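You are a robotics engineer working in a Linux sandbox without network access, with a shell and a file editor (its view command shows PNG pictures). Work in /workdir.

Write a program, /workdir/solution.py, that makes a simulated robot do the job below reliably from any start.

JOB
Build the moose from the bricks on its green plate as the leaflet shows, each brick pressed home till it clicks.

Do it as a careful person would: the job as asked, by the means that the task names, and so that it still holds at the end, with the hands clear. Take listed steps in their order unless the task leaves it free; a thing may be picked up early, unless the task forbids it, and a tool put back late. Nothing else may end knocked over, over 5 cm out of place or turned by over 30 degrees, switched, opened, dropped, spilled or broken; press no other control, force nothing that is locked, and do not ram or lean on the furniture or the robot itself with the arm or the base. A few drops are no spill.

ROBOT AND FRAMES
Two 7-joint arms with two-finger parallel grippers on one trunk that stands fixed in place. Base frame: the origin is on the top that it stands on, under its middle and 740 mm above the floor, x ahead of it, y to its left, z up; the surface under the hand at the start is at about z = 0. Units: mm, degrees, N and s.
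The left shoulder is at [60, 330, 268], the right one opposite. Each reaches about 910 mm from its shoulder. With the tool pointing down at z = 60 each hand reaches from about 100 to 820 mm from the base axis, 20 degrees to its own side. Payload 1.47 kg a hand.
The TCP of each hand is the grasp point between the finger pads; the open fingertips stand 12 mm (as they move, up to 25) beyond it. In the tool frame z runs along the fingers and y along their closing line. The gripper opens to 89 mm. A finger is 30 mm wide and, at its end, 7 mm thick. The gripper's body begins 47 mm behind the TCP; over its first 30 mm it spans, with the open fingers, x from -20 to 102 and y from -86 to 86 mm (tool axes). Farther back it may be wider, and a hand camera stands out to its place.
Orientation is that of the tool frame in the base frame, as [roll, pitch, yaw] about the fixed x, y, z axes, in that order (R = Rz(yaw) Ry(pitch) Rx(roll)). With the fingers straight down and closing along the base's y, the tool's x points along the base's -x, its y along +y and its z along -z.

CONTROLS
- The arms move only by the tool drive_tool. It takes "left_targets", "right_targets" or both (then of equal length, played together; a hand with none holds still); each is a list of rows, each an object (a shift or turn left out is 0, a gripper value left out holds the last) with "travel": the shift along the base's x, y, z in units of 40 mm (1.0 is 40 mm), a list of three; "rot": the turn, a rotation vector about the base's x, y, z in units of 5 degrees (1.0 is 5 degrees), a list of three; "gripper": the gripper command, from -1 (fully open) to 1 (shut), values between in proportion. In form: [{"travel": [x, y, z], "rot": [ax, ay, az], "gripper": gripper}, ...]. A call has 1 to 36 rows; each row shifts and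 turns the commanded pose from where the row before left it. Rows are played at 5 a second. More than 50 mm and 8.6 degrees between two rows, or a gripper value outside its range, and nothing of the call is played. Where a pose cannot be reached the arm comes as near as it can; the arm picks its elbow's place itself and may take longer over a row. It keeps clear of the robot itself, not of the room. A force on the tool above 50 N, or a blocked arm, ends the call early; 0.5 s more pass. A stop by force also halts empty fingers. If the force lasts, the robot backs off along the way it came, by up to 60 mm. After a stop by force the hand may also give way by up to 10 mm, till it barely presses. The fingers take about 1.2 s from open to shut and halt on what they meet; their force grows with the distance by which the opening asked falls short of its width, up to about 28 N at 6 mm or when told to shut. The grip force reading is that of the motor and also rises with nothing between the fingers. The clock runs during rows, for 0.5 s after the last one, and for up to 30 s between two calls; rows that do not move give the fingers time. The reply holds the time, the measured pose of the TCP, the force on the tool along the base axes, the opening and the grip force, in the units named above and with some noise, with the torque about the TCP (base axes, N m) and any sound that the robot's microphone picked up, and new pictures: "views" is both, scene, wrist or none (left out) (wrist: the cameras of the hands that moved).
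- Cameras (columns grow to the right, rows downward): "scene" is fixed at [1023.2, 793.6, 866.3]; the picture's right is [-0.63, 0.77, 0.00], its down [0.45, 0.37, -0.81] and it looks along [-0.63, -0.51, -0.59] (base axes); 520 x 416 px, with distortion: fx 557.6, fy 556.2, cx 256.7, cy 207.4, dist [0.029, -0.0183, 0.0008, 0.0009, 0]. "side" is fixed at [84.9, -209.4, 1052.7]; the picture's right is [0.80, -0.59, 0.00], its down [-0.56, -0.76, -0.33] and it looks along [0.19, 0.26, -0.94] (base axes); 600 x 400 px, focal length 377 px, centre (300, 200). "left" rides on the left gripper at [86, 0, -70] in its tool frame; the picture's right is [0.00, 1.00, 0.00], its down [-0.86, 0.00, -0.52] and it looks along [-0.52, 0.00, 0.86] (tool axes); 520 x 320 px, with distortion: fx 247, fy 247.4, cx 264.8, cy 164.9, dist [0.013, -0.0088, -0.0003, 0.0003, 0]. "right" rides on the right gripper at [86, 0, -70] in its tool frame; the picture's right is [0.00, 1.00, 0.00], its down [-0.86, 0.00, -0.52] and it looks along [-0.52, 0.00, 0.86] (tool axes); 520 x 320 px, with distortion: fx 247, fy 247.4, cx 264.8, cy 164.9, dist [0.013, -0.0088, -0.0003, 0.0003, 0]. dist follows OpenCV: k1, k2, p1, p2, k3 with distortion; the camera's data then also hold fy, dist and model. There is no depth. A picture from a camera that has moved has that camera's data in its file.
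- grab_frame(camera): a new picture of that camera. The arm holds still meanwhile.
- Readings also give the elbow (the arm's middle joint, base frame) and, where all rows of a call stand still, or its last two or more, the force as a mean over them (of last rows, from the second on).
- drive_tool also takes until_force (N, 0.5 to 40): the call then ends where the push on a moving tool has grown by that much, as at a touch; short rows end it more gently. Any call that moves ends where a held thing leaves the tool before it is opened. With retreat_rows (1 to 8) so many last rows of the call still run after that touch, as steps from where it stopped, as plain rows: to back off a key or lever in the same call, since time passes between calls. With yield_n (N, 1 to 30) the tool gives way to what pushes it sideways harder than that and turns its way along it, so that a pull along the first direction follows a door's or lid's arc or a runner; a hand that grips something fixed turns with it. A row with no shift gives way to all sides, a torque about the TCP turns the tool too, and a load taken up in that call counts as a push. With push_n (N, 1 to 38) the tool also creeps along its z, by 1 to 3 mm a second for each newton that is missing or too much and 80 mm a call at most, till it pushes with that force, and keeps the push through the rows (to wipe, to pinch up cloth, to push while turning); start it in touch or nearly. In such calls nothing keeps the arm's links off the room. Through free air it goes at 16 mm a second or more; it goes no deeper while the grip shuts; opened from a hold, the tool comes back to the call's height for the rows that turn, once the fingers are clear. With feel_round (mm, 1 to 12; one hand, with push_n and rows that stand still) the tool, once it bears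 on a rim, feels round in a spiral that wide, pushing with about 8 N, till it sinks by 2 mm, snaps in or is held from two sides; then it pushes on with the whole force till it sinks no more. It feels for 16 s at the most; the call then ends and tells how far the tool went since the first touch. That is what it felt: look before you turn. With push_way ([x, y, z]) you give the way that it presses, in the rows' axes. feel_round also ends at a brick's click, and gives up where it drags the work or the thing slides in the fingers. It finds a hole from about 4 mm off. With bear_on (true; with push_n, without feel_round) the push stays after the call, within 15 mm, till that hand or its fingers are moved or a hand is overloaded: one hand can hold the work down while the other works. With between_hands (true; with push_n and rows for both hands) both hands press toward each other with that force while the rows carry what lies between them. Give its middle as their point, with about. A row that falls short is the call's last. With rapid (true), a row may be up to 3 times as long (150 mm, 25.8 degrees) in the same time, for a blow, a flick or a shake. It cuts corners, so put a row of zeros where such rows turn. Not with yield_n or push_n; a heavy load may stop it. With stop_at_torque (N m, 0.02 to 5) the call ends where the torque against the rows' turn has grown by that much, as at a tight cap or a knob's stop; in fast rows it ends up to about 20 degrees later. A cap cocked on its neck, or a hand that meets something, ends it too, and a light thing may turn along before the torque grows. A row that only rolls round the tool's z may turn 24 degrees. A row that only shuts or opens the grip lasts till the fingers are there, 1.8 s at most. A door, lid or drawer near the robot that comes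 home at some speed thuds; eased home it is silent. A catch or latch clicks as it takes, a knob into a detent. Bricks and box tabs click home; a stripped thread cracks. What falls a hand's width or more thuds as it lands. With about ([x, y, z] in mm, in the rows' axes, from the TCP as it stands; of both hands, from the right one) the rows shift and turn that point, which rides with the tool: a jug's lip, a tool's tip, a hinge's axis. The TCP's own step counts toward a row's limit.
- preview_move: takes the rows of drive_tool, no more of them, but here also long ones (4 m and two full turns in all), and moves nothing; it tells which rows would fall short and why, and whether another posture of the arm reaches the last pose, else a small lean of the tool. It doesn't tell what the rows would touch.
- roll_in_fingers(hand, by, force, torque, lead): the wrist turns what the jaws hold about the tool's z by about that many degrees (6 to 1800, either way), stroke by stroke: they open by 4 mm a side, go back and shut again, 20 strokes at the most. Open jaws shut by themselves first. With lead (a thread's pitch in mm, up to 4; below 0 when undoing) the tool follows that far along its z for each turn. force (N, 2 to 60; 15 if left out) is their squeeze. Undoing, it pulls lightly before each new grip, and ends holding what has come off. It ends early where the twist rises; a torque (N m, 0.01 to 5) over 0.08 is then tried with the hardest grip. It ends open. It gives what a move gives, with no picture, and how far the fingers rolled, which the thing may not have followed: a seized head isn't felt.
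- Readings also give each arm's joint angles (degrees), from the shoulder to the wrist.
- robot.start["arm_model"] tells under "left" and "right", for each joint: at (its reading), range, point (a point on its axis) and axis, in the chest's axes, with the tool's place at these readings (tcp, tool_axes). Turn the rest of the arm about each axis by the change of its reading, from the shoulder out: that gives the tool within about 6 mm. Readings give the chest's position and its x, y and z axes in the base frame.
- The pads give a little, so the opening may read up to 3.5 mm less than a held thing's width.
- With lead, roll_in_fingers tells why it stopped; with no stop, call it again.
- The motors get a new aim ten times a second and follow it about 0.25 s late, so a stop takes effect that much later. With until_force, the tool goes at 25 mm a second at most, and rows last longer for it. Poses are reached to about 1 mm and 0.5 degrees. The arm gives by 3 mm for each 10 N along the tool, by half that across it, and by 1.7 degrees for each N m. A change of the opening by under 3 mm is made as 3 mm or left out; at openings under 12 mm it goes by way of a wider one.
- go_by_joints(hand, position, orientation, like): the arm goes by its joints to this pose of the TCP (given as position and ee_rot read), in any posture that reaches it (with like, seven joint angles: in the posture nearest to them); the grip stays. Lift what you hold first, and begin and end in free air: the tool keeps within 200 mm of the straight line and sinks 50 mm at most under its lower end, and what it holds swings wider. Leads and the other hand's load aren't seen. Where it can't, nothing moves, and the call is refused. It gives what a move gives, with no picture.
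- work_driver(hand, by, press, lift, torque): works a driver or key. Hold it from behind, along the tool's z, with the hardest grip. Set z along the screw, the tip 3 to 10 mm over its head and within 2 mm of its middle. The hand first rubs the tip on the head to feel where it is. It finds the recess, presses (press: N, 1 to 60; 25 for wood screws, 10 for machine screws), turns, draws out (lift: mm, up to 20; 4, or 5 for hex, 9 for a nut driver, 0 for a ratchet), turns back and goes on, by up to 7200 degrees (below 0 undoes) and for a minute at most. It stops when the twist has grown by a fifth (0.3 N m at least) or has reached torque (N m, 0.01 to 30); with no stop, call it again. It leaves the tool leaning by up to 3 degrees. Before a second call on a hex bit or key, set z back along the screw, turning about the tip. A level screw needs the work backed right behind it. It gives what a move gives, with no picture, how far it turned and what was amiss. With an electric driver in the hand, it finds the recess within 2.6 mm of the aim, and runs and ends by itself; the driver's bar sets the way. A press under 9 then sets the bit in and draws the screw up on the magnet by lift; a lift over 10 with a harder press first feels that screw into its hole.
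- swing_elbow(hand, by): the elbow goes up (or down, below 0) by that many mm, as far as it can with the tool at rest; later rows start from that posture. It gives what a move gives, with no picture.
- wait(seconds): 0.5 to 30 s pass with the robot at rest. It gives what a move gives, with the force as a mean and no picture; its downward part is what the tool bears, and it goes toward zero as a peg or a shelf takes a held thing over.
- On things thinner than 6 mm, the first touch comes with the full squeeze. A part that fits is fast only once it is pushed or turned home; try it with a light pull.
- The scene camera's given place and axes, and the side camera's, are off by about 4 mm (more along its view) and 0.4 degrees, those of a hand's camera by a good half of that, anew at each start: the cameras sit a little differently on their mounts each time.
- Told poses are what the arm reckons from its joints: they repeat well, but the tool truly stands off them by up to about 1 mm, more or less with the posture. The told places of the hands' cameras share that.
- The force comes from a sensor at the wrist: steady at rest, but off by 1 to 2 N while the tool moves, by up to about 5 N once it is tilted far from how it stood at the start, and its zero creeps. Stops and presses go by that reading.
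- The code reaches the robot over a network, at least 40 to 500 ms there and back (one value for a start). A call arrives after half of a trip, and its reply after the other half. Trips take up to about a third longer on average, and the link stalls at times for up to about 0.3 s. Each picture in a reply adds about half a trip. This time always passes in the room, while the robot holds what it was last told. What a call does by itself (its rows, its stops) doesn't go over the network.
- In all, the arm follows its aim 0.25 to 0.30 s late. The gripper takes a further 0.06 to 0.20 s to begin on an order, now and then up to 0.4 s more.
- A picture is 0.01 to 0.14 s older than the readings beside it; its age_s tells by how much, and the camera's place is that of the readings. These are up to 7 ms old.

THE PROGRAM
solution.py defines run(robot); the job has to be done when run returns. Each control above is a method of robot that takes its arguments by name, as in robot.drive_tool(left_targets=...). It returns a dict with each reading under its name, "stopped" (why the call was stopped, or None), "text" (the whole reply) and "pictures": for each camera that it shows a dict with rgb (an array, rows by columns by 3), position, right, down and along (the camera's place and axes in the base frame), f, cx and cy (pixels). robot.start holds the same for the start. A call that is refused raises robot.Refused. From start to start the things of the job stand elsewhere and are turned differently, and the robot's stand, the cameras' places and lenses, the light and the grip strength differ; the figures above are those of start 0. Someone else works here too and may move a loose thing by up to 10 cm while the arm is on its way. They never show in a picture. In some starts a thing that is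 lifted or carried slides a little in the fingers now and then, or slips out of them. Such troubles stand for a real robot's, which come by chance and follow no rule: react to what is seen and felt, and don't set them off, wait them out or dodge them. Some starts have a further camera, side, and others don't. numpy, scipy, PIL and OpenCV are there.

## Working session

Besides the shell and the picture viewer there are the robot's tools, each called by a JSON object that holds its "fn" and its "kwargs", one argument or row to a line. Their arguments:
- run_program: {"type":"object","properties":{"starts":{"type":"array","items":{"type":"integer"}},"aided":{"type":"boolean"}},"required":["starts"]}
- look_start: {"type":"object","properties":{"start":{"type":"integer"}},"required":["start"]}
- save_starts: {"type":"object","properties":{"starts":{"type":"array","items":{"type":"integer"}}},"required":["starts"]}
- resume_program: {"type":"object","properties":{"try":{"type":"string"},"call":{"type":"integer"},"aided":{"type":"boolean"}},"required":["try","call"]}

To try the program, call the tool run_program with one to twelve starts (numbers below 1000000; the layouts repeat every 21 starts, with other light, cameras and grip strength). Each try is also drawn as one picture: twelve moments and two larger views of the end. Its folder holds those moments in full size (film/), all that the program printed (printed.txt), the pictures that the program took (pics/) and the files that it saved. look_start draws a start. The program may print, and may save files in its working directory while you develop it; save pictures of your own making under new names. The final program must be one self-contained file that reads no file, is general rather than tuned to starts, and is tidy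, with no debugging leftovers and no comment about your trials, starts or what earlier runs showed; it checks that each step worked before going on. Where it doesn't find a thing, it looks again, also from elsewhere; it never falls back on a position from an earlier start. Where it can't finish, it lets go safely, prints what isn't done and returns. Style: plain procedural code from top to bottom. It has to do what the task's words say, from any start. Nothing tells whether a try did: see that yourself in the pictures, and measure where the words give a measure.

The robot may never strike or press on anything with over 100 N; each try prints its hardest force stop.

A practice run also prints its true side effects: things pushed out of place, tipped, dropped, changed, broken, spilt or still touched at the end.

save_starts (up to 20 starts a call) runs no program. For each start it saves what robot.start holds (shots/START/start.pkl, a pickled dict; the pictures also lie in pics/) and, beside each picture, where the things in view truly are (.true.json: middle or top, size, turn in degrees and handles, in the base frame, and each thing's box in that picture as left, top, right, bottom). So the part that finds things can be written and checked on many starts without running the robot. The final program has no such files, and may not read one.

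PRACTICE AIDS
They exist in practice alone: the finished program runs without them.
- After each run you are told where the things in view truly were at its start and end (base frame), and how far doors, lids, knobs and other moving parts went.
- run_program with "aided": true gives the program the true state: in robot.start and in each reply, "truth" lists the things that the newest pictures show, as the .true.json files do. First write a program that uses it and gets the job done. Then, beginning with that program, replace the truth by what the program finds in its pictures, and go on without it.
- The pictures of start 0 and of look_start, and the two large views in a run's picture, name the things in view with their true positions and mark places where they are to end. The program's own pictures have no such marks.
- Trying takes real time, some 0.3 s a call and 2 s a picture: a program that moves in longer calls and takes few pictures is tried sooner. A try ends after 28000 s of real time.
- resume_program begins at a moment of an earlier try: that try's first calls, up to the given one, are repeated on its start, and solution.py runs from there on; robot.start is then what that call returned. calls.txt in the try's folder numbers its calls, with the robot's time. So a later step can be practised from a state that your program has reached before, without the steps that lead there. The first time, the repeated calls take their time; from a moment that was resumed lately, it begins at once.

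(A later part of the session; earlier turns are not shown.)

```bash
cd /workdir/w; ls; wc -l vis.py mot.py main.py hook.py; cat mk.sh; cat ed.py; cat mot.py
```

```text
a.png
acc.pkl
all.py
b.png
bak16
bak17
bak18
bak20
bak21
bak23
base.py
cal.pkl
cam.py
col.pkl
det0.pkl
det1.pkl
det10.pkl
det11.pkl
det12.pkl
det13.pkl
det14.pkl
det15.pkl
det16.pkl
det17.pkl
det18.pkl
det19.pkl
det2.pkl
det20.pkl
det3.pkl
det4.pkl
det5.pkl
det6.pkl
det7.pkl
det8.pkl
det9.pkl
dev.py
ds
e1.py
e2.py
e3.py
e4.py
ed.py
exp.py
geo.py
hook.py
leaf.py
leaf0.png
leaf1.png
leaf2.png
lst.py
m0.png
m1.png
main.py
mk.sh
mont.py
mot.py
mp.py
o0.txt
o1.txt
o2.txt
pan.pkl
resume.txt
sc0.png
sc1.png
sc2.png
sv.py
sv2.py
sv3.py
t1.py
t10.py
t11.py
t12.py
t13.py
t14.py
t15.py
t16.py
t17.py
t18.py
t19.py
t2.py
t20.py
t21.py
t22.py
t23.py
t24.py
t3.py
t30.py
t31.py
t32.py
t33.py
t34.py
t35.py
t36.py
t37.py
t38.py
t39.py
t4.py
t40.py
t41.py
t42.py
t43.py
t44.py
t45.py
t46.py
t47.py
t48.py
t5.py
t6.py
t7.py
t8.py
t9.py
t_noise.py
tag0.pkl
tag1.pkl
tag10.pkl
tag11.pkl
tag12.pkl
tag13.pkl
tag14.pkl
tag15.pkl
tag16.pkl
tag17.pkl
tag18.pkl
tag19.pkl
tag2.pkl
tag20.pkl
tag3.pkl
tag4.pkl
tag5.pkl
tag6.pkl
tag7.pkl
tag8.pkl
tag9.pkl
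tr.py
vis.py
  700 vis.py
  264 mot.py
  952 main.py
   41 hook.py
 1957 total
#!/bin/bash
# dev build: mk.sh [extra.py]
cd /workdir/w; cat vis.py mot.py main.py hook.py $1 > ../solution.py; python3 -m pyflakes ../solution.py 2>/dev/null; python3 -c "import ast;ast.parse(open('/workdir/solution.py').read())"
import re
def sub(f,a,b,n=1):
    s=open(f).read(); assert s.count(a)>=1,(f,a); assert n==0 or s.count(a)==n,(f,a,s.count(a)); open(f,'w').write(s.replace(a,b))
def fn(f,name,new):
    """replace a top-level function by new text (may be several functions or empty)"""
    s=open(f).read(); m=re.search(r'^def %s\(.*?(?=^def |^# ---|\Z)'%name,s,re.S|re.M); assert m,name
    tail=m.end()==len(s)
    open(f,'w').write(s[:m.start()]+(new.strip('\n')+('\n' if tail else '\n\n\n') if new.strip() else '')+s[m.end():])
V,M,A='vis.py','mot.py','main.py'


# ---------------------------------------------------------------- the arms

def order(control, **arguments):
    NOW['reading'] = getattr(NOW['robot'], control)(**arguments)
    NOW['sounds'] = ' '.join(line for line in NOW['reading']['text'].splitlines() if line.startswith('heard'))
    NOW['clicks'] += NOW['sounds'].count('click')
    NOW['joints'] += NOW['sounds'].count('click') - NOW['sounds'].count('pop')
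    if any(l.startswith('heard') and l != 'heard: click' for l in heard()): note('  ', heard())  #dev
    return NOW['reading']


def tool_of(hand):
    reading = NOW['reading']
    return pose(reading[hand + '_position'], Rotation.from_euler('xyz', reading[hand + '_ee_rot'], degrees=True).as_matrix())


def width_of(hand):
    return NOW['reading'][hand + '_grip_width']


def force_of(hand):
    return np.array(NOW['reading'][hand + '_contact_force'])


def torque_of(hand):
    return np.array(NOW['reading'][hand + '_torque'])


def other_hand(hand):
    return 'left' if hand == 'right' else 'right'


def hanging(place, yaw):
    return pose(place, turn(Z * yaw) @ DOWN)


def posture(hand, frame):
    """The wrist's distance and azimuth from the shoulder, the tool's height, its twist against the arm and its lean."""
    wrist = apply(frame, -WRIST * Z) - (SHOULDER[0], SHOULDER[1] * SIDE[hand], 0)
    azimuth = np.degrees(np.arctan2(wrist[1], wrist[0]))
    lean = unit(np.cross(-Z, frame[:3, 2])) * angle_between(-Z, frame[:3, 2])
    ahead = turn(-lean) @ frame[:3, 0]
    twist = (np.degrees(np.arctan2(ahead[1], ahead[0])) - azimuth + 180) % 360 - 180
    return np.r_[np.hypot(wrist[0], wrist[1]), azimuth, frame[2, 3], twist, lean]


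def from_posture(hand, values):
    distance, azimuth, height, twist = values[:4]
    rotation = turn(values[4:]) @ turn(Z * (twist + azimuth + 180)) @ DOWN
    wrist = turn(Z * azimuth) @ X * distance + (SHOULDER[0], SHOULDER[1] * SIDE[hand], 0)
    return pose(np.r_[wrist[:2] + WRIST * rotation[:2, 2], height], rotation)


def between(hand, start, end, step=46, swing=8):
    """Poses from after start to end, swinging about the shoulder and never across the wrist's stop."""
    first = posture(hand, start)
    change = posture(hand, end) - first
    if abs(change[3]) > 345:
        change[3] -= 360 * np.sign(change[3])
    trial = [from_posture(hand, first + change * part) for part in np.linspace(0, 1, 9)]
    steps = np.array([difference(b, a) for a, b in zip(trial, trial[1:])])
    count = int(8 * max(np.linalg.norm(steps[:, :3], axis=1).max() / step, np.linalg.norm(steps[:, 3:], axis=1).max() / swing)) + 1
    return [from_posture(hand, first + change * (k + 1) / count) for k in range(count)]


def rows_through(hand, frames, **pace):
    poses = [AIM[hand]]
    for frame in frames:
        poses += between(hand, poses[-1], frame, **pace)
    steps = [difference(b, a) for a, b in zip(poses, poses[1:])]
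    return [{'travel': (step[:3] / 40).tolist(), 'rot': (step[3:] / 5).tolist()} for step in steps]


def in_reach(hand, frames):
    try:
        text = NOW['robot'].preview_move(**{hand + '_targets': rows_through(hand, frames, step=130, swing=35)})['text']
    except NOW['robot'].Refused:
        note('   refused', __import__('sys').exc_info()[1])  #dev
        return False
    NOW['preview'] = text  #dev
    return 'every row is in reach' in text


def command(hand, frames, width=None, step=46, **options):
    """Send the tool through poses; tells whether nothing stopped it."""
    rows = rows_through(hand, frames, step=step)
    if width is not None:
        rows[0]['gripper'] = 1 - 2 * width / OPEN
    for first in range(0, len(rows), 36):
        if order('drive_tool', **{hand + '_targets': rows[first:first + 36]}, **options)['stopped']:
            if options.get('until_force', 9) > 2: note('  stopped', hand, NOW['reading']['stopped'][:90], np.round(difference(tool_of(hand), frames[-1]), 1))  #dev
            AIM[hand] = tool_of(hand)
            return False
    AIM[hand] = frames[-1]
    return True


def drive(hand, frames, width=None, step=46, **options):
    """Move the tool through poses in free air; tells whether it got to the last."""
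    if not command(hand, frames, width, step, **options):
        return False
    miss = difference(tool_of(hand), frames[-1])
    if np.linalg.norm(miss[:3]) < 4 and np.linalg.norm(miss[3:]) < 2:
        return True
    note('  missed', hand, np.round(miss, 1), heard())  #dev
    AIM[hand] = tool_of(hand)
    return False


def steady(hand):
    """The motors follow their aim in coarse steps, so a reading at rest only draws the reckoned aim part of the way."""
    AIM[hand] = nudged(AIM[hand], 0.45 * difference(tool_of(hand), AIM[hand]))


def home_in(hand, frame):
    """Correct the tool's place till it lies over a pose."""
    for _ in range(4):
        if np.linalg.norm(difference(tool_of(hand), frame)[:2]) < 0.45:
            break
        steady(hand)
        drive(hand, [frame])


def set_width(hand, width):
    order('drive_tool', **{hand + '_targets': [{'gripper': 1 - 2 * width / OPEN}]})


def go_by_joints(hand, frame):
    """Take a pose with the elbow up and in line with the hand."""
    _, azimuth, _, twist = posture(hand, frame)[:4]
    try:
        order('go_by_joints', hand=hand, position=frame[:3, 3].tolist(),
              orientation=Rotation.from_matrix(frame[:3, :3]).as_euler('xyz', degrees=True).tolist(),
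              like=[-SIDE[hand] * azimuth, -15, 0, 125, 0, 70, SIDE[hand] * twist])
    except NOW['robot'].Refused:
        note('  joints refused', __import__('sys').exc_info()[1])  #dev
        return
    AIM[hand] = tool_of(hand)


def snapshot(hand):
    other = other_hand(hand)
    view = make_view(NOW['reading']['pictures'][hand], hand, tool_of(hand))
    blockers = hand_boxes(tool_of(hand), width_of(hand))[:6] + hand_boxes(tool_of(other), width_of(other)) + STAND
    keep(view, hand, blockers)  #dev
    return screened(view, blockers)


def look(hand):
    order('drive_tool', **{hand + '_targets': [{}]}, views='wrist')
    steady(hand)
    return snapshot(hand)


# ---------------------------------------------------------------- keeping clear

def shape_boxes(name, frame, studs=STUD_HIGH, grow=0.0):
    a, b, h = SHAPES[name]['half'] + grow
    top = 2 * h - grow + studs
    if SHAPES[name]['sloped']:
        return [box(frame, (-a, -b, -grow), (PITCH - a, b, top)), box(frame, (-a, -b, -grow), (a, b, LIP + grow))] + [
            box(frame @ pose((a, 0, LIP + grow), turn(Y * np.degrees(np.arctan2(HIGH - LIP, 2 * a - PITCH)))),
                (-np.hypot(HIGH - LIP, 2 * a - PITCH), -b, -LIP), (0, b, 0))]
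    if name == 'round':
        return drum(frame, a, -grow, top)
    return [box(frame, (-a, -b, -grow), (a, b, top))]


def seat(piece):
    """Where a piece of the leaflet belongs, in the plate's frame."""
    _, _, column, row, height, yaw = piece
    return pose(((column - 4.5) * PITCH, (row - 2.5) * PITCH, THIN + height), turn(Z * yaw))


def model_parts(plate):
    """The shape and pose of the plate and of each piece on it; one that hasn't clicked yet stands a little higher."""
    return [('plate', plate)] + [(piece[1], plate @ raised(seat(piece), SCENE['proud'].get(piece, 0))) for piece in SCENE['built']]


def model_boxes(plate, **sizes):
    return [part for name, frame in model_parts(plate) for part in shape_boxes(name, frame, **sizes)]


def ground_boxes():
    frame, half = SCENE['mat']
    return [box(pose(), (-200, -900, -50), (900, 900, 0)), box(frame, (*-half - 3, 0), (*half + 3, MAT))]


def obstacles(without=None):
    """The things on the table, as boxes."""
    leaflet = box(pose((mat_ends(SCENE['mat'])[1] - 4, SCENE['mat'][0][1, 3], 0), turn(Y * 25)), (0, -330, 0), (60, 330, 310))
    loose = [part for thing in SCENE['loose'] if thing is not without for part in shape_boxes(thing['shape'], thing['pose'])]
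    return [leaflet] + loose + model_boxes(SCENE['plate'])


def gaps(boxes, others):
    """The gap from each box to the nearest of the others (below 0: they overlap), by separating axes."""
    first, first_half = map(np.array, zip(*boxes))
    second, second_half = map(np.array, zip(*others))
    apart = first[:, None, :3, 3] - second[:, :3, 3]
    outside = np.linalg.norm((np.abs(np.einsum('nmi,mij->nmj', apart, second[:, :3, :3])) - second_half).clip(0), axis=-1)
    n, m = np.nonzero(outside - np.linalg.norm(first_half, axis=1)[:, None] < FAR)
    one, two = first[n, :3, :3].transpose(0, 2, 1), second[m, :3, :3].transpose(0, 2, 1)
    axes = np.concatenate([one, two, unit(np.cross(one[:, :, None], two[:, None]).reshape(-1, 9, 3))], 1)
    spans = np.abs(axes @ one.transpose(0, 2, 1)) @ first_half[n, :, None] + np.abs(axes @ two.transpose(0, 2, 1)) @ second_half[m, :, None]
    separation = np.where(np.linalg.norm(axes, axis=-1) > 0.5, (np.abs(axes @ apart[n, m, :, None]) - spans)[..., 0], -np.inf).max(1)
    nearest = np.full(len(first), float(FAR))
    np.minimum.at(nearest, n, separation)
    return nearest


def carried_boxes(tool, width, load):
    return hand_boxes(tool, width) + (shape_boxes(load['shape'], tool @ load['grip']) if load else [])


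def route(hand, start, end, width, load, others):
    """Poses that lead from start to end as low as the things on the table allow, or None."""
    way = [start] + between(hand, start, end, 35, 16)
    others = others + ground_boxes()
    heights = []
    for frame in way[1:-1]:
        for height in range(LOW, 330, 15):
            boxes = carried_boxes(raised(frame, height - frame[2, 3]), width, load)
            if gaps(boxes, others).min() > 16 and gaps(boxes, STAND).min() > 2:
                heights.append(height)
                break
        else:
            return None
    heights = np.array([start[2, 3], *heights, end[2, 3]])
    needed = np.r_[0, heights[1:-1], 0]
    heights = np.maximum.reduce([heights, np.roll(needed, 1), np.roll(needed, -1)])
    heights = np.minimum(np.maximum.accumulate(heights), np.maximum.accumulate(heights[::-1])[::-1])
    bends = [k for k in range(len(way)) if k in (0, len(way) - 1) or np.ptp(heights[k - 1:k + 2]) > 0.1]
    frames = [raised(way[k], heights[k] - way[k][2, 3]) for k in bends] + [end]
    return [frame for before, frame in zip([start] + frames, frames) if np.abs(difference(frame, before)).max() > 0.1] or [end]


def travel(hand, end, width=None):
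    """Bring the hand and what it holds to a pose; tells whether it got there."""
    frames = route(hand, AIM[hand], end, width_of(hand) if width is None else width, SCENE['load'].get(hand), obstacles())
    return frames is not None and in_reach(hand, frames) and drive(hand, frames, width)


def park(hand):
    """Bring a hand to its place of rest and set its elbow."""
    values = posture(hand, hanging((REST[0], REST[1] * SIDE[hand], REST[2]), 0))
    values[3] = np.clip(posture(hand, AIM[hand])[3], -100, 100)
    rest = from_posture(hand, values)
    if np.linalg.norm(AIM[hand][:3, 3] - rest[:3, 3]) > 20:
        if not travel(hand, rest):
            note('  park by joints', hand, NOW.get('preview', '')[-200:])  #dev
            drive(hand, [backed(AIM[hand], 60)])
            drive(hand, [raised(AIM[hand], max(REST[2] - AIM[hand][2, 3], 0))])
        go_by_joints(hand, rest)


def make_ready(hand):
    """Clear the way for a hand, and unwind its shoulder if it has to be."""
    park(other_hand(hand))
    if abs(NOW['reading'][hand + '_joint angles'][2]) > 70:
        note('  unwind', hand, NOW['reading'][hand + '_joint angles'])  #dev
        park(hand)
```

```bash
cd /workdir/w; sed -n 1,480p main.py
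```

```text
# ---------------------------------------------------------------- looking over the table

def survey(height):
    """Pictures of the whole table, by both hands at once."""
    views = []
    for hand, side in SIDE.items():
        go_by_joints(hand, hanging((350, 480 * side, 300), 90 * side))
    for x, y, yaw in SURVEY:
        ends = {hand: hanging((x, y * side, height), yaw * side) for hand, side in SIDE.items()}
        rows = {hand: rows_through(hand, [ends[hand]]) for hand in SIDE}
        count = max(map(len, rows.values())) + 1
        for first in range(0, count, 36):
            order('drive_tool', **{hand + '_targets': (rows[hand] + [{}] * count)[first:min(first + 36, count)] for hand in SIDE},
                  views='wrist' if first + 36 >= count else 'none')
        for hand in SIDE:
            AIM[hand] = ends[hand] if np.abs(difference(tool_of(hand), ends[hand])).max() < 2 else tool_of(hand)
            views.append(snapshot(hand))
    return views


def views_of(place, outlooks, hands):
    """Pictures of a place, each from about a given side and height, as far as these hands get there."""
    views = []
    for yaw, height in outlooks:
        options = []
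        for hand, more, away in product(hands, (0, 30, -30), (0, 70, 140)):
            tool = hanging(place * [1, 1, 0] + Z * height - turn(Z * (yaw + more)) @ X * away, yaw + more)
            boxes = carried_boxes(tool, OPEN, SCENE['load'].get(hand))
            if within_reach(hand, tool) and gaps(boxes, obstacles() + STAND).min() > 20:
                options.append((effort(hand, tool) / 3 + abs(more) / 20 + away / 50 + 2 * (hand != SCENE['hand']), hand, tool))
        for _, hand, tool in sorted(options, key=lambda option: option[0])[:4]:
            make_ready(hand)
            if travel(hand, tool, None if hand in SCENE['load'] else OPEN):
                SCENE['hand'] = hand
                views.append(look(hand))
                break
    return views


def model_edges():
    parts = []
    for name, frame in model_parts(pose()):
        edges = SHAPES[name]['edges']
        parts.append(np.c_[apply(frame, edges[:, :3]), (edges[:, 3:12].reshape(-1, 3) @ frame[:3, :3].T).reshape(-1, 9), edges[:, 12:]])
    return np.concatenate(parts)


def model_bulk(plate):
    """The boxes that hide the model's edges from each other."""
    return model_boxes(plate, studs=0, grow=-0.5)


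def yaw_of(frame):
    return np.degrees(np.arctan2(frame[1, 0], frame[0, 0]))


def levelled(plate):
    """A plate whose middle is well on the mat lies flat on it."""
    if off_mat(SCENE['mat'], plate[:3, 3]) > -25:
        return plate
    return pose(np.r_[plate[:2, 3], MAT], turn(Z * yaw_of(plate)))


def fit_model(views, start, hiding, near):
    """The model's pose, truest near a place on it, and how well the views bear it out."""
    def boxes(frame):
        return model_bulk(frame) + list(hiding)

    edges = model_edges()
    weighted = edges.copy()
    if near is not None:
        weighted[:, 13] *= 1.5 / (1 + (np.linalg.norm(edges[:, :3] - near, axis=1) / 45) ** 2)
    frame = refine(views, weighted, levelled(start), [6, 6, 0.7, 0.2, 0.2, 6], (4, 3, 2, 1.5, 1, 1, 0.7), boxes)
    return frame, evidence(views, edges, frame, boxes(frame))[1]


def gauge(views, plate):
    """Calibrate the cameras on the plate, and take their height from the ground that it lies on."""
    plate = calibrate(views, plate)
    flat = off_mat(SCENE['mat'], plate[:3, 3]) < 0
    error = plate[2, 3] - MAT if flat else apply(plate, corners(SHAPES['plate']))[:, 2].min()
    for hand in SIDE:
        MOUNT[hand] = MOUNT[hand] @ pose(error * np.array([0, -0.514, 0.857]))
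    return raised(plate, -error)


def firm_way_round(plate):
    """Of the plate's two ways round, the one in which a push on the first brick can't tip it over the mat's edge."""
    leaning = 1 if angle_between(plate[:3, 2], Z) > 2.5 else -1
    ways = [plate, plate @ pose(rotation=turn(Z * 180))]
    return max(ways, key=lambda way: leaning * off_mat(SCENE['mat'], (way @ seat(LEAFLET[0]))[:3, 3]))


def take_stock():
    """Find the mat, the plate and the loose pieces, and calibrate the cameras on the plate; tells whether the plate is found."""
    for hand in SIDE:
        drive(hand, [raised(AIM[hand], 330 - AIM[hand][2, 3])])
    views = []
    for height in (200, 250):
        views += survey(height)
        SCENE['mat'] = find_mat(views)
        plate = find_plate(views)
        near = [view for hand in SIDE for view in best_views([view for view in views if view['hand'] == hand], plate[:3, 3], 6, 60)]
        if SCENE['mat'] is not None and near:
            SCENE['plate'] = gauge(near, plate)
            note('gauged', evidence(near, SHAPES['plate']['edges'], SCENE['plate']))  #dev
            if evidence(near, SHAPES['plate']['edges'], SCENE['plate'])[1] > 0.08:
                break
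        MOUNT.update({hand: pose() for hand in SIDE})
    else:
        return False
    close = []
    for hand in SIDE:
        azimuth = posture(hand, hanging(plate[:3, 3], 0))[1]
        close += views_of(plate[:3, 3], [(azimuth + 180 + twist * SIDE[hand], height) for twist, height in CALIBRATION], [hand])
    SCENE['plate'] = firm_way_round(levelled(gauge(near + close, SCENE['plate'])))
    SCENE['mat'] = find_mat(views)
    note('plate', np.round(SCENE['plate'][:3, 3], 1), against('plate', SCENE['plate']), len(close), [np.round(difference(MOUNT[h], pose()), 1).tolist() for h in SIDE])  #dev
    update_loose(views + close, work_region(SCENE['mat']), 48)
    return True


def credible(guess):
    """Each time that a place has turned out empty, it takes more to believe in a thing there."""
    middle = middle_of(SHAPES[guess['shape']], guess['pose'])
    return guess['mean'] > min(0.04 + 0.07 * sum(np.linalg.norm(place - middle) < 15 for place in SCENE['empty']), 0.25)


def update_loose(views, region, tries):
    """Strike off the loose things that the views don't bear out, and add those that they show in a region."""
    bricks, first = model_boxes(SCENE['plate'], grow=2)[1:], not SCENE['loose'] + SCENE['built']
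    views = [screened(view, bricks) for view in views] if bricks else views
    for thing in SCENE['loose']:
        showing = best_views(views, middle_of(SHAPES[thing['shape']], thing['pose']), 4)
        if len(showing) > 1 and refit(thing, showing)[1] < 0.05:
            forget(thing)
    known = SCENE['loose'] + [{'shape': 'plate', 'pose': SCENE['plate']}]
    SCENE['loose'] += filter(credible, find_things(views, SCENE['mat'], known, () if first else in_doubt(), region, tries))
    wanted = sort_out()
    note('  loose', len(known) - 1, [brief(t) for t in SCENE['loose'][len(known) - 1:] if (tries < 30 or t['mean'] < 0.16) and (t['sure'] or any(t is o for o in wanted))], 'missing', [LEAFLET.index(p) for p, t in zip(to_build(), wanted) if not t])  #dev
    SCENE['loose'] = [thing for thing in SCENE['loose'] if thing['sure'] or any(thing is other for other in wanted)]
    for thing in SCENE['loose'] if first else []:
        thing.update(sure=True, checked=False)


def nearby_poses(views, start, hiding):
    """The poses within a few centimetres of a start at which the model's edges match the views best."""
    edges, boxes = model_edges()[::2], model_bulk(start) + list(hiding)
    shifts, yaws = grid_points((-25, -25), (26, 26), 2.5, 0), range(-12, 13, 3)
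    scores = np.zeros((len(yaws), *shifts.shape[:2]))
    for view in views:
        points, _, normals, scale, weights, _ = outline(view, edges, start, boxes)
        for k, yaw in enumerate(yaws if len(points) else []):
            pixels, _, seen = project(view, apply(start @ pose(rotation=turn(Z * yaw)) @ inverse(start), points) + shifts[..., None, :])
            field = sample(view['field'], pixels, 1.3 * np.median(scale)) @ [1, -1j]
            scores[k] += ((field * (normals @ [1, 1j]) ** 2).real * seen) @ weights
    peaks = np.argwhere(scores == maximum_filter(scores, 3))
    peaks = peaks[np.argsort(-scores[tuple(peaks.T)])[:4]]
    return [pose(shifts[i, j]) @ start @ pose(rotation=turn(Z * yaws[k])) for k, i, j in peaks]


def model_stands(views, hiding=(), near=None, starts=()):
    """Whether the views show the model about where it was or at other starts; if so, its pose is brought up to date.
    The studs also match a whole pitch away, so a new place has to match clearly better than the old one, in several views."""
    plate, mean = fit_model(views, SCENE['plate'], hiding, near)
    edges, neighbours = model_edges(), [plate @ pose(PITCH * way) for way in (X, -X, Y, -Y)]
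    beside = max(evidence(views, edges, frame, model_bulk(frame) + list(hiding))[1] for frame in neighbours)
    note('  model', np.round(difference(plate, SCENE['plate']), 1), '%.2f %.2f' % (mean, beside), against('plate', plate))  #dev
    if mean < max(0.2, beside + 0.03):
        frames = [frame for start in [SCENE['plate'], *starts] for frame in nearby_poses(views, start, hiding)]
        other, better = max((fit_model(views, frame, hiding, near) for frame in frames), key=lambda fit: fit[1])
        if better > mean + 0.04:
            note('  sought', np.round(difference(other, SCENE['plate']), 1), '%.2f' % better, against('plate', other))  #dev
            if len(views) == 1:
                return False
            plate, mean = other, better
    if mean > 0.04:
        SCENE['plate'] = levelled(plate)
    return mean > 0.04


def find_model(views):
    """Whether the views show the model, also if it has been moved by a hand's width."""
    shape, place = SHAPES['plate'], SCENE['plate'][:3, 3]
    showing = best_views(views, place, 4, 60) or views[:4]
    plate = search(showing, shape, [resting(shape, turn(Z * yaw), place, MAT) for yaw in range(0, 180, 3)], 120, 2.5)[1]
    return model_stands(showing, starts=[plate, plate @ pose(rotation=turn(Z * 180))])


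def search_height():
    return 240 if len(SCENE['built']) > 11 else 190


def views_around(place, hands=SIDE):
    return views_of(place, [(yaw, search_height()) for yaw in (180, 60, -60)], hands)


def look_around(place, radius, earlier=()):
    """Look over a patch of the table again from three sides."""
    views = views_around(place) + list(earlier)
    if views:
        cells = grid_points(*AREA, CELL, 0)
        update_loose(views, work_region(SCENE['mat']) & (np.linalg.norm((cells - place)[..., :2], axis=-1) < radius), 12)


def unexplained(view):
    """The view without the outlines of the things that are known for sure."""
    free, bulk = np.ones(view['depth'].shape, np.uint8), model_bulk(SCENE['plate'])
    for name, frame in model_parts(SCENE['plate']) + [(thing['shape'], thing['pose']) for thing in SCENE['loose'] if thing['sure']]:
        edges = SHAPES[name]['edges']
        columns, rows = np.rint(outline(view, edges[edges[:, 15] > 0], frame, bulk)[1]).astype(int).T
        free[rows, columns] = 0
    free = cv2.erode(free, cv2.getStructuringElement(cv2.MORPH_ELLIPSE, (5, 5)))[..., None]
    return dict(view, field=view['field'] * free, tensor=view['tensor'] * free)


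def perches():
    """Where a fallen piece may lie on, against or beside the model: a place, how far around it, the ground's height and a tilt."""
    plate, level = SCENE['plate'], np.eye(3)
    for x, y in product((-1, 0, 1), (-1, 1)):
        place = apply(plate, np.array([70 * x, 35 * y, 0]))
        tilts = [level] + [turn(15 * np.cross(Z, plate[:3, :3] @ outward)) for outward in (x * X, y * Y) if outward.any()]
        yield from [(place, 40, place[2], tilt) for tilt in tilts] + [(place, 40, place[2] + THIN + STUD_HIGH, level)]
    taken = np.concatenate([np.zeros((1, 3))] + [studs_under(piece) for piece in SCENE['built']])
    for name, frame in model_parts(pose())[1:]:
        bare = [stud for stud in apply(frame, SHAPES[name]['studs']) if np.linalg.norm(taken - stud, axis=1).min() > 5]
        if len(bare) > 1:
            place = apply(plate, np.mean(bare, 0))
            yield place, np.ptp(bare, axis=0).max() / 2 + 12, place[2] + STUD_HIGH, level


def find_stray(views, name):
    """The likeliest pose of a piece that has fallen onto the model or close to it."""
    shape, bulk = SHAPES[name], model_bulk(SCENE['plate'])
    body = dict(shape, edges=shape['edges'][shape['edges'][:, 15] > 0])
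    views = [unexplained(view) for view in views]
    showing = [screened(view, bulk[1:]) for view in views]
    rough = [search(showing, body, [resting(shape, tilt @ spin, place, ground) for spin in spins], shift)
             for place, shift, ground, tilt in perches() for spins in lies(shape, True)]
    found = []
    for _, start in sorted(rough, key=lambda item: -item[0])[:12]:
        frame = refine(views, shape['edges'], start, [5, 5, 3, 6, 6, 10], (2.5, 2, 1.5, 1, 1), lambda _: bulk)
        score, mean = piece_evidence(views, name, frame, bulk)
        flat = grounded(shape, frame, SCENE['mat'])
        found.append({'shape': name, 'pose': frame if flat is None else flat, 'score': score, 'mean': mean})
    note('  stray', [brief(t) + (round(float(t['score'])),) for t in sorted(found, key=lambda guess: -guess['score'])[:2]])  #dev
    return max(found, key=lambda guess: guess['score'])


def inspect_model(hands=SIDE):
    """Look at the model from three sides, for its place and for pieces that have fallen onto it."""
    views = views_around(SCENE['plate'][:3, 3], hands)
    if views and find_model(views) and not SCENE['load']:
        for name in in_doubt():
            guess = find_stray(views, name)
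            if credible(guess):
                SCENE['loose'] = [thing for thing in SCENE['loose'] if thing['sure'] or not overlap(thing, guess)] + [new_thing(guess)]


def look_everywhere():
    for hand in SIDE:
        park(hand)
    views = survey(search_height() + 10)
    find_model(views)
    update_loose(views, work_region(SCENE['mat']), 25)


def hunt(name):
    """Look for a piece that isn't clearly seen anywhere: on the model, then all over the table."""
    if name in in_doubt():
        inspect_model()
    if name in in_doubt():
        look_everywhere()


def to_build():
    return [piece for piece in LEAFLET if piece not in SCENE['built']]


def sort_out():
    """Decide which loose thing is which of the pieces still to be built."""
    things = match_up(SCENE['loose'], to_build())
    for piece, thing in zip(to_build(), things):
        if thing:
            thing.update(shape=piece[1], pose=thing['options'][piece[1]]['pose'])
    return things


def in_doubt():
    """The shapes of the pieces still to be built that aren't clearly seen anywhere."""
    return sorted({piece[1] for piece, thing in zip(to_build(), sort_out()) if not (thing and thing['sure'])})


# ---------------------------------------------------------------- choosing grips

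def within_reach(hand, tool):
    distance, _, _, twist = posture(hand, tool)[:4]
    return 170 < distance < 670 and abs(twist) < 160


def effort(hand, tool):
    distance, azimuth, _, twist = posture(hand, tool)[:4]
    return ((distance - 400) / 150) ** 2 + (twist / 110) ** 4 + (azimuth / 70) ** 2


def room(tool, span, opening, others):
    """The least gap that the hand keeps on its way in to a pose and as it shuts."""
    boxes = hand_boxes(tool, span)[:2] + hand_boxes(tool, opening) + hand_boxes(backed(tool, 35), opening) + hand_boxes(backed(tool, LOOK), opening)
    found = gaps(boxes, others + STAND)
    return min(found[:2].min(), found[2:4].min(), found[4:].min() - 3)


def off_the_ground(tool, span, opening):
    return gaps(hand_boxes(tool, span) + hand_boxes(tool, opening)[:2], ground_boxes() + shape_boxes('plate', SCENE['plate'])).min() > 0.5


def opening_for(tool, span, others):
    """The room that the hand has at a grip, up to as much as it needs, and the opening that leaves it the most."""
    openings = [span + more for more in (8, 14) if off_the_ground(tool, span, span + more)]
    return max([(min(room(tool, span, opening, others), 5), opening) for opening in openings], default=(-1, span))


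def building_grips(piece):
    """The tool's poses in a piece's frame from which it can be pressed on."""
    name = piece[1]
    shape = SHAPES[name]
    slide = {'2x4': -8, 'slope': -3, 'long slope': -4}.get(name, 0)
    tips = {'flat': 2.2, 'round': MAT + 1.3}.get(name, 7)
    return [hanging((slide, 0, tips + finger_reach(2 * shape['half'][1])), yaw) for yaw in range(0, 360, {'round': 30, '2x2': 90}.get(name, 180))]


def spins(name):
    return [pose(rotation=turn(Z * yaw)) for yaw in range(0, 360, SHAPES[name]['repeat'] or 30)]


def building_plans(thing, piece):
    """Ways to take a thing straight to its seat, the easiest first."""
    name, plans = piece[1], []
    span = 2 * SHAPES[name]['half'][1]
    if thing['pose'][2, 2] < 0.8:
        return plans
    others = obstacles(thing)
    for grip in building_grips(piece):
        end = SCENE['plate'] @ seat(piece) @ grip
        end_room = gaps(hand_boxes(raised(end, 2.5 * (name == 'flat')), span + 7), others + STAND).min()
        for spin in spins(name) * int(end_room > -0.5):
            start = thing['pose'] @ spin @ grip
            hands = [hand for hand in SIDE if within_reach(hand, start) and within_reach(hand, end)]
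            start_room, opening = opening_for(start, span, others) if hands else (0, 0)
            for hand in hands * int(start_room > 1.5):
                cost = effort(hand, start) + effort(hand, end) - 0.5 * start_room - 0.5 * min(end_room, 2)
                cost += abs(posture(hand, start)[3] - posture(hand, end)[3]) / 200 + (hand != SCENE['hand']) * 0.8
                plans.append({'hand': hand, 'grip': spin @ grip, 'held': inverse(spin @ grip), 'span': span, 'wide': span,
                              'opening': opening, 'end': end, 'cost': cost, 'spin': spin})
    return sorted(plans, key=lambda plan: plan['cost'])


def turns_to_go(name, rotation):
    """How many quarter turns in the fingers set a piece upright."""
    axis = np.abs(rotation[2]).argmax()
    if axis == 2:
        return 0 if rotation[2, 2] > 0 else 2
    if SHAPES[name]['sloped']:
        return 1 if axis == 0 and rotation[2, 0] > 0 else 2 if axis == 1 else 3
    return 1 if axis == 0 or SHAPES[name]['long'] < 6 else 2


def covered(name, grip, span):
    """How much of a piece's side a pad covers, in square mm."""
    shape = SHAPES[name]
    steps = np.linspace(-0.9, 0.9, 10)
    spots = np.array(np.meshgrid(steps, steps, steps)).reshape(3, -1).T * shape['half'] * ([0, 0, 1] if name == 'round' else 1) + Z * shape['half'][2]
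    solid = spots[:, 2] < (np.interp(spots[:, 0], [PITCH - shape['half'][0], shape['half'][0]], [HIGH, LIP]) if shape['sloped'] else np.inf)
    x, _, z = apply(inverse(grip), spots).T
    return (solid & (np.abs(x) < 15) & (np.abs(z - finger_reach(span) + 15) < 15)).mean() * 8 * shape['half'].prod() / span


def resting_grips(name, frame, rolls):
    """Every way to take a resting piece; a short one may be taken askew, as the jaws then turn it square, and a slope by its lip."""
    shape = SHAPES[name]
    half, up = shape['half'], np.abs(frame[2, :3]).argmax()
    downward = -np.sign(frame[2, up]) * np.eye(3)[up]
    if name == 'round':
        lines = turn(np.outer(range(0, 360, 20), Z)) @ Y if up == 2 else [Z, -Z, np.cross(Z, downward), np.cross(downward, Z)]
    else:
        lines = [sign * np.eye(3)[k] for k in range(3) for sign in (1, -1) if k != up and half[k] < 35]
    skews = (0, 20, -20, 38, -38) if name == '2x2' else (0,) if name == 'round' and up == 2 else (0, 18, -18)
    for line in lines:
        studs, by_lip = STUD_HIGH * abs(line[2]), shape['sloped'] and line[0] != 0
        span = 2 * (half[0] if name == 'round' and not studs else np.abs(line) @ half) + studs
        level = pose(Z * (half[2] + studs / 2), np.c_[np.cross(line, downward), line, downward])
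        length = np.abs(level[:3, 0]) @ half
        slides = (0, -6, 6) + (12 - length, length - 12) * int(length > 20)
        for pitch, slide, skew, roll in product(range(-60, 61, 15), slides, skews, rolls):
            askew = turn(Z * skew) @ turn(X * roll)
            wide = np.abs(askew[:, 1]) @ [2 * min(length + abs(slide), 20), span, 2 * half[up]]
            for rise in (0, 4, 8):
                depth = min(half[up] - 2 - 15 * abs(np.sin(np.radians(pitch))), 6 + 2 * by_lip) + by_lip - rise
                tool = backed(pose(Z * depth, turn(Y * pitch)), finger_reach(span))
                grip, square = level @ pose(X * slide, askew) @ tool, level @ pose(X * slide) @ tool
                if off_the_ground(frame @ grip, span, wide + 8):
                    cover = covered(name, square, span)
                    if cover > (15 if name == 'flat' else 70):
                        yield {'grip': grip, 'held': inverse(square), 'span': span, 'wide': wide,
                               'cost': abs(skew) / 25 + abs(slide) / 30 - min(cover, 300) / 100 + 10 * by_lip}
                    break


def free_spots(thing):
    """Places on the mat with room around them, the handiest first."""
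    cells = grid_points((150, -400), (520, 400), 15, MAT).reshape(-1, 3)
    radius = SHAPES[thing['shape']]['radius']
    free = np.minimum(footprint(SHAPES['plate'], SCENE['plate'], cells) - 50, -off_mat(SCENE['mat'], cells))
    for other in SCENE['loose']:
        if other is not thing:
            free = np.minimum(free, footprint(SHAPES[other['shape']], other['pose'], cells))
    cost = np.linalg.norm(cells - thing['pose'][:3, 3], axis=1) / 3 + np.linalg.norm(cells - SCENE['plate'][:3, 3], axis=1) / 2
    cost += np.abs(cells[:, 0] - 350) / 2 + 8 * (radius + 45 - free).clip(0)
    spots = []
    for cell in cells[cost.argsort()]:
        if all(np.linalg.norm(cell - spot) > 70 for spot in spots) and len(spots) < 6:
            spots.append(cell)
    return spots


def leans_for(name, held):
    """The turns of the tool at which a held piece lies level, nearest to upright first."""
    x, _, z = held[:3, np.abs(held[1, :3]).argmin()]
    pitch = np.degrees(np.arctan2(-x, z)) % 90
    leans = [DOWN @ turn(Y * lean) for lean in (pitch, pitch - 90) if abs(lean) < 62]
    return sorted(leans, key=lambda lean: turns_to_go(name, lean @ held[:3, :3]))


def setting_down(hand, name, held, span, lean, spots, others):
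    """The tool's pose that sets a held piece down on one of the spots, and how far it then drops."""
    for spot in spots:
        ends = [resting(SHAPES[name], turn(Z * yaw) @ lean @ held[:3, :3], spot, MAT) @ inverse(held) for yaw in range(0, 360, 30)]
        for end in sorted(ends, key=lambda end: effort(hand, end))[:5]:
            drop = max(0, 1 - gaps(hand_boxes(end, span), ground_boxes()).min())
            if within_reach(hand, end) and room(raised(end, drop), span, span + 10, others) > 5:
                return raised(end, drop), drop
    return None, np.inf


def moving_plans(thing, gain, rolls=(0,)):
    """Ways to take a thing to a free spot on the mat and bring it so many turns nearer to upright, the easiest first."""
    name, frame = thing['shape'], thing['pose']
    others, spots, plans = obstacles(thing), free_spots(thing), []
    turns = turns_to_go(name, frame[:3, :3]) - gain
    for plan in resting_grips(name, frame, rolls) if turns >= 0 else []:
        start = frame @ plan['grip']
        hands = [hand for hand in SIDE if within_reach(hand, start)]
        leans = [lean for lean in leans_for(name, plan['held']) if turns_to_go(name, lean @ plan['held'][:3, :3]) <= turns]
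        start_room, opening = opening_for(start, plan['wide'], others) if hands and leans else (0, 0)
        if start_room > 0.5:
            cost = plan['cost'] + (angle_between(start[:3, 2], -Z) / 30) ** 2 - start_room - gaps(hand_boxes(start, opening), STAND).min() / 4
            plans += [dict(plan, hand=hand, opening=opening, lean=lean, cost=cost + effort(hand, start)) for hand in hands for lean in leans]
    for plan in sorted(plans, key=lambda plan: plan['cost']):
        end, drop = setting_down(plan['hand'], name, plan['held'], plan['span'], plan['lean'], spots, others)
        if drop < 8:
            yield dict(plan, end=end)


def thumb_grips(piece):
    """The tool's poses in the plate's frame with the fingertips on a seated piece's studs, and the opening for them."""
    shape = SHAPES[piece[1]]
    top, width, yaw = apply(seat(piece), shape['studs'].mean(0)), 0, piece[5] + 90
    if piece in ANTLERS:
        across = apply(seat(twin_of(piece)), shape['studs'].mean(0))
        top, width, yaw = (top + across) / 2, np.linalg.norm(top - across) - 10, 0
    elif not shape['sloped']:
        top, width, yaw = studs_under(piece).mean(0) + Z * shape['height'], 12, piece[5]
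    grips = [hanging(top + Z * (STUD_HIGH + finger_reach(width)), yaw + more) for more in (0, 180)]
    return [grip for grip in grips if gaps(hand_boxes(raised(grip, 5), width), model_boxes(pose())).min() > 0], width


def first_feasible(plans, thing, most):
    """The first plan that the arm can follow and hasn't tried yet; of plans that are nearly alike only one is tried."""
```

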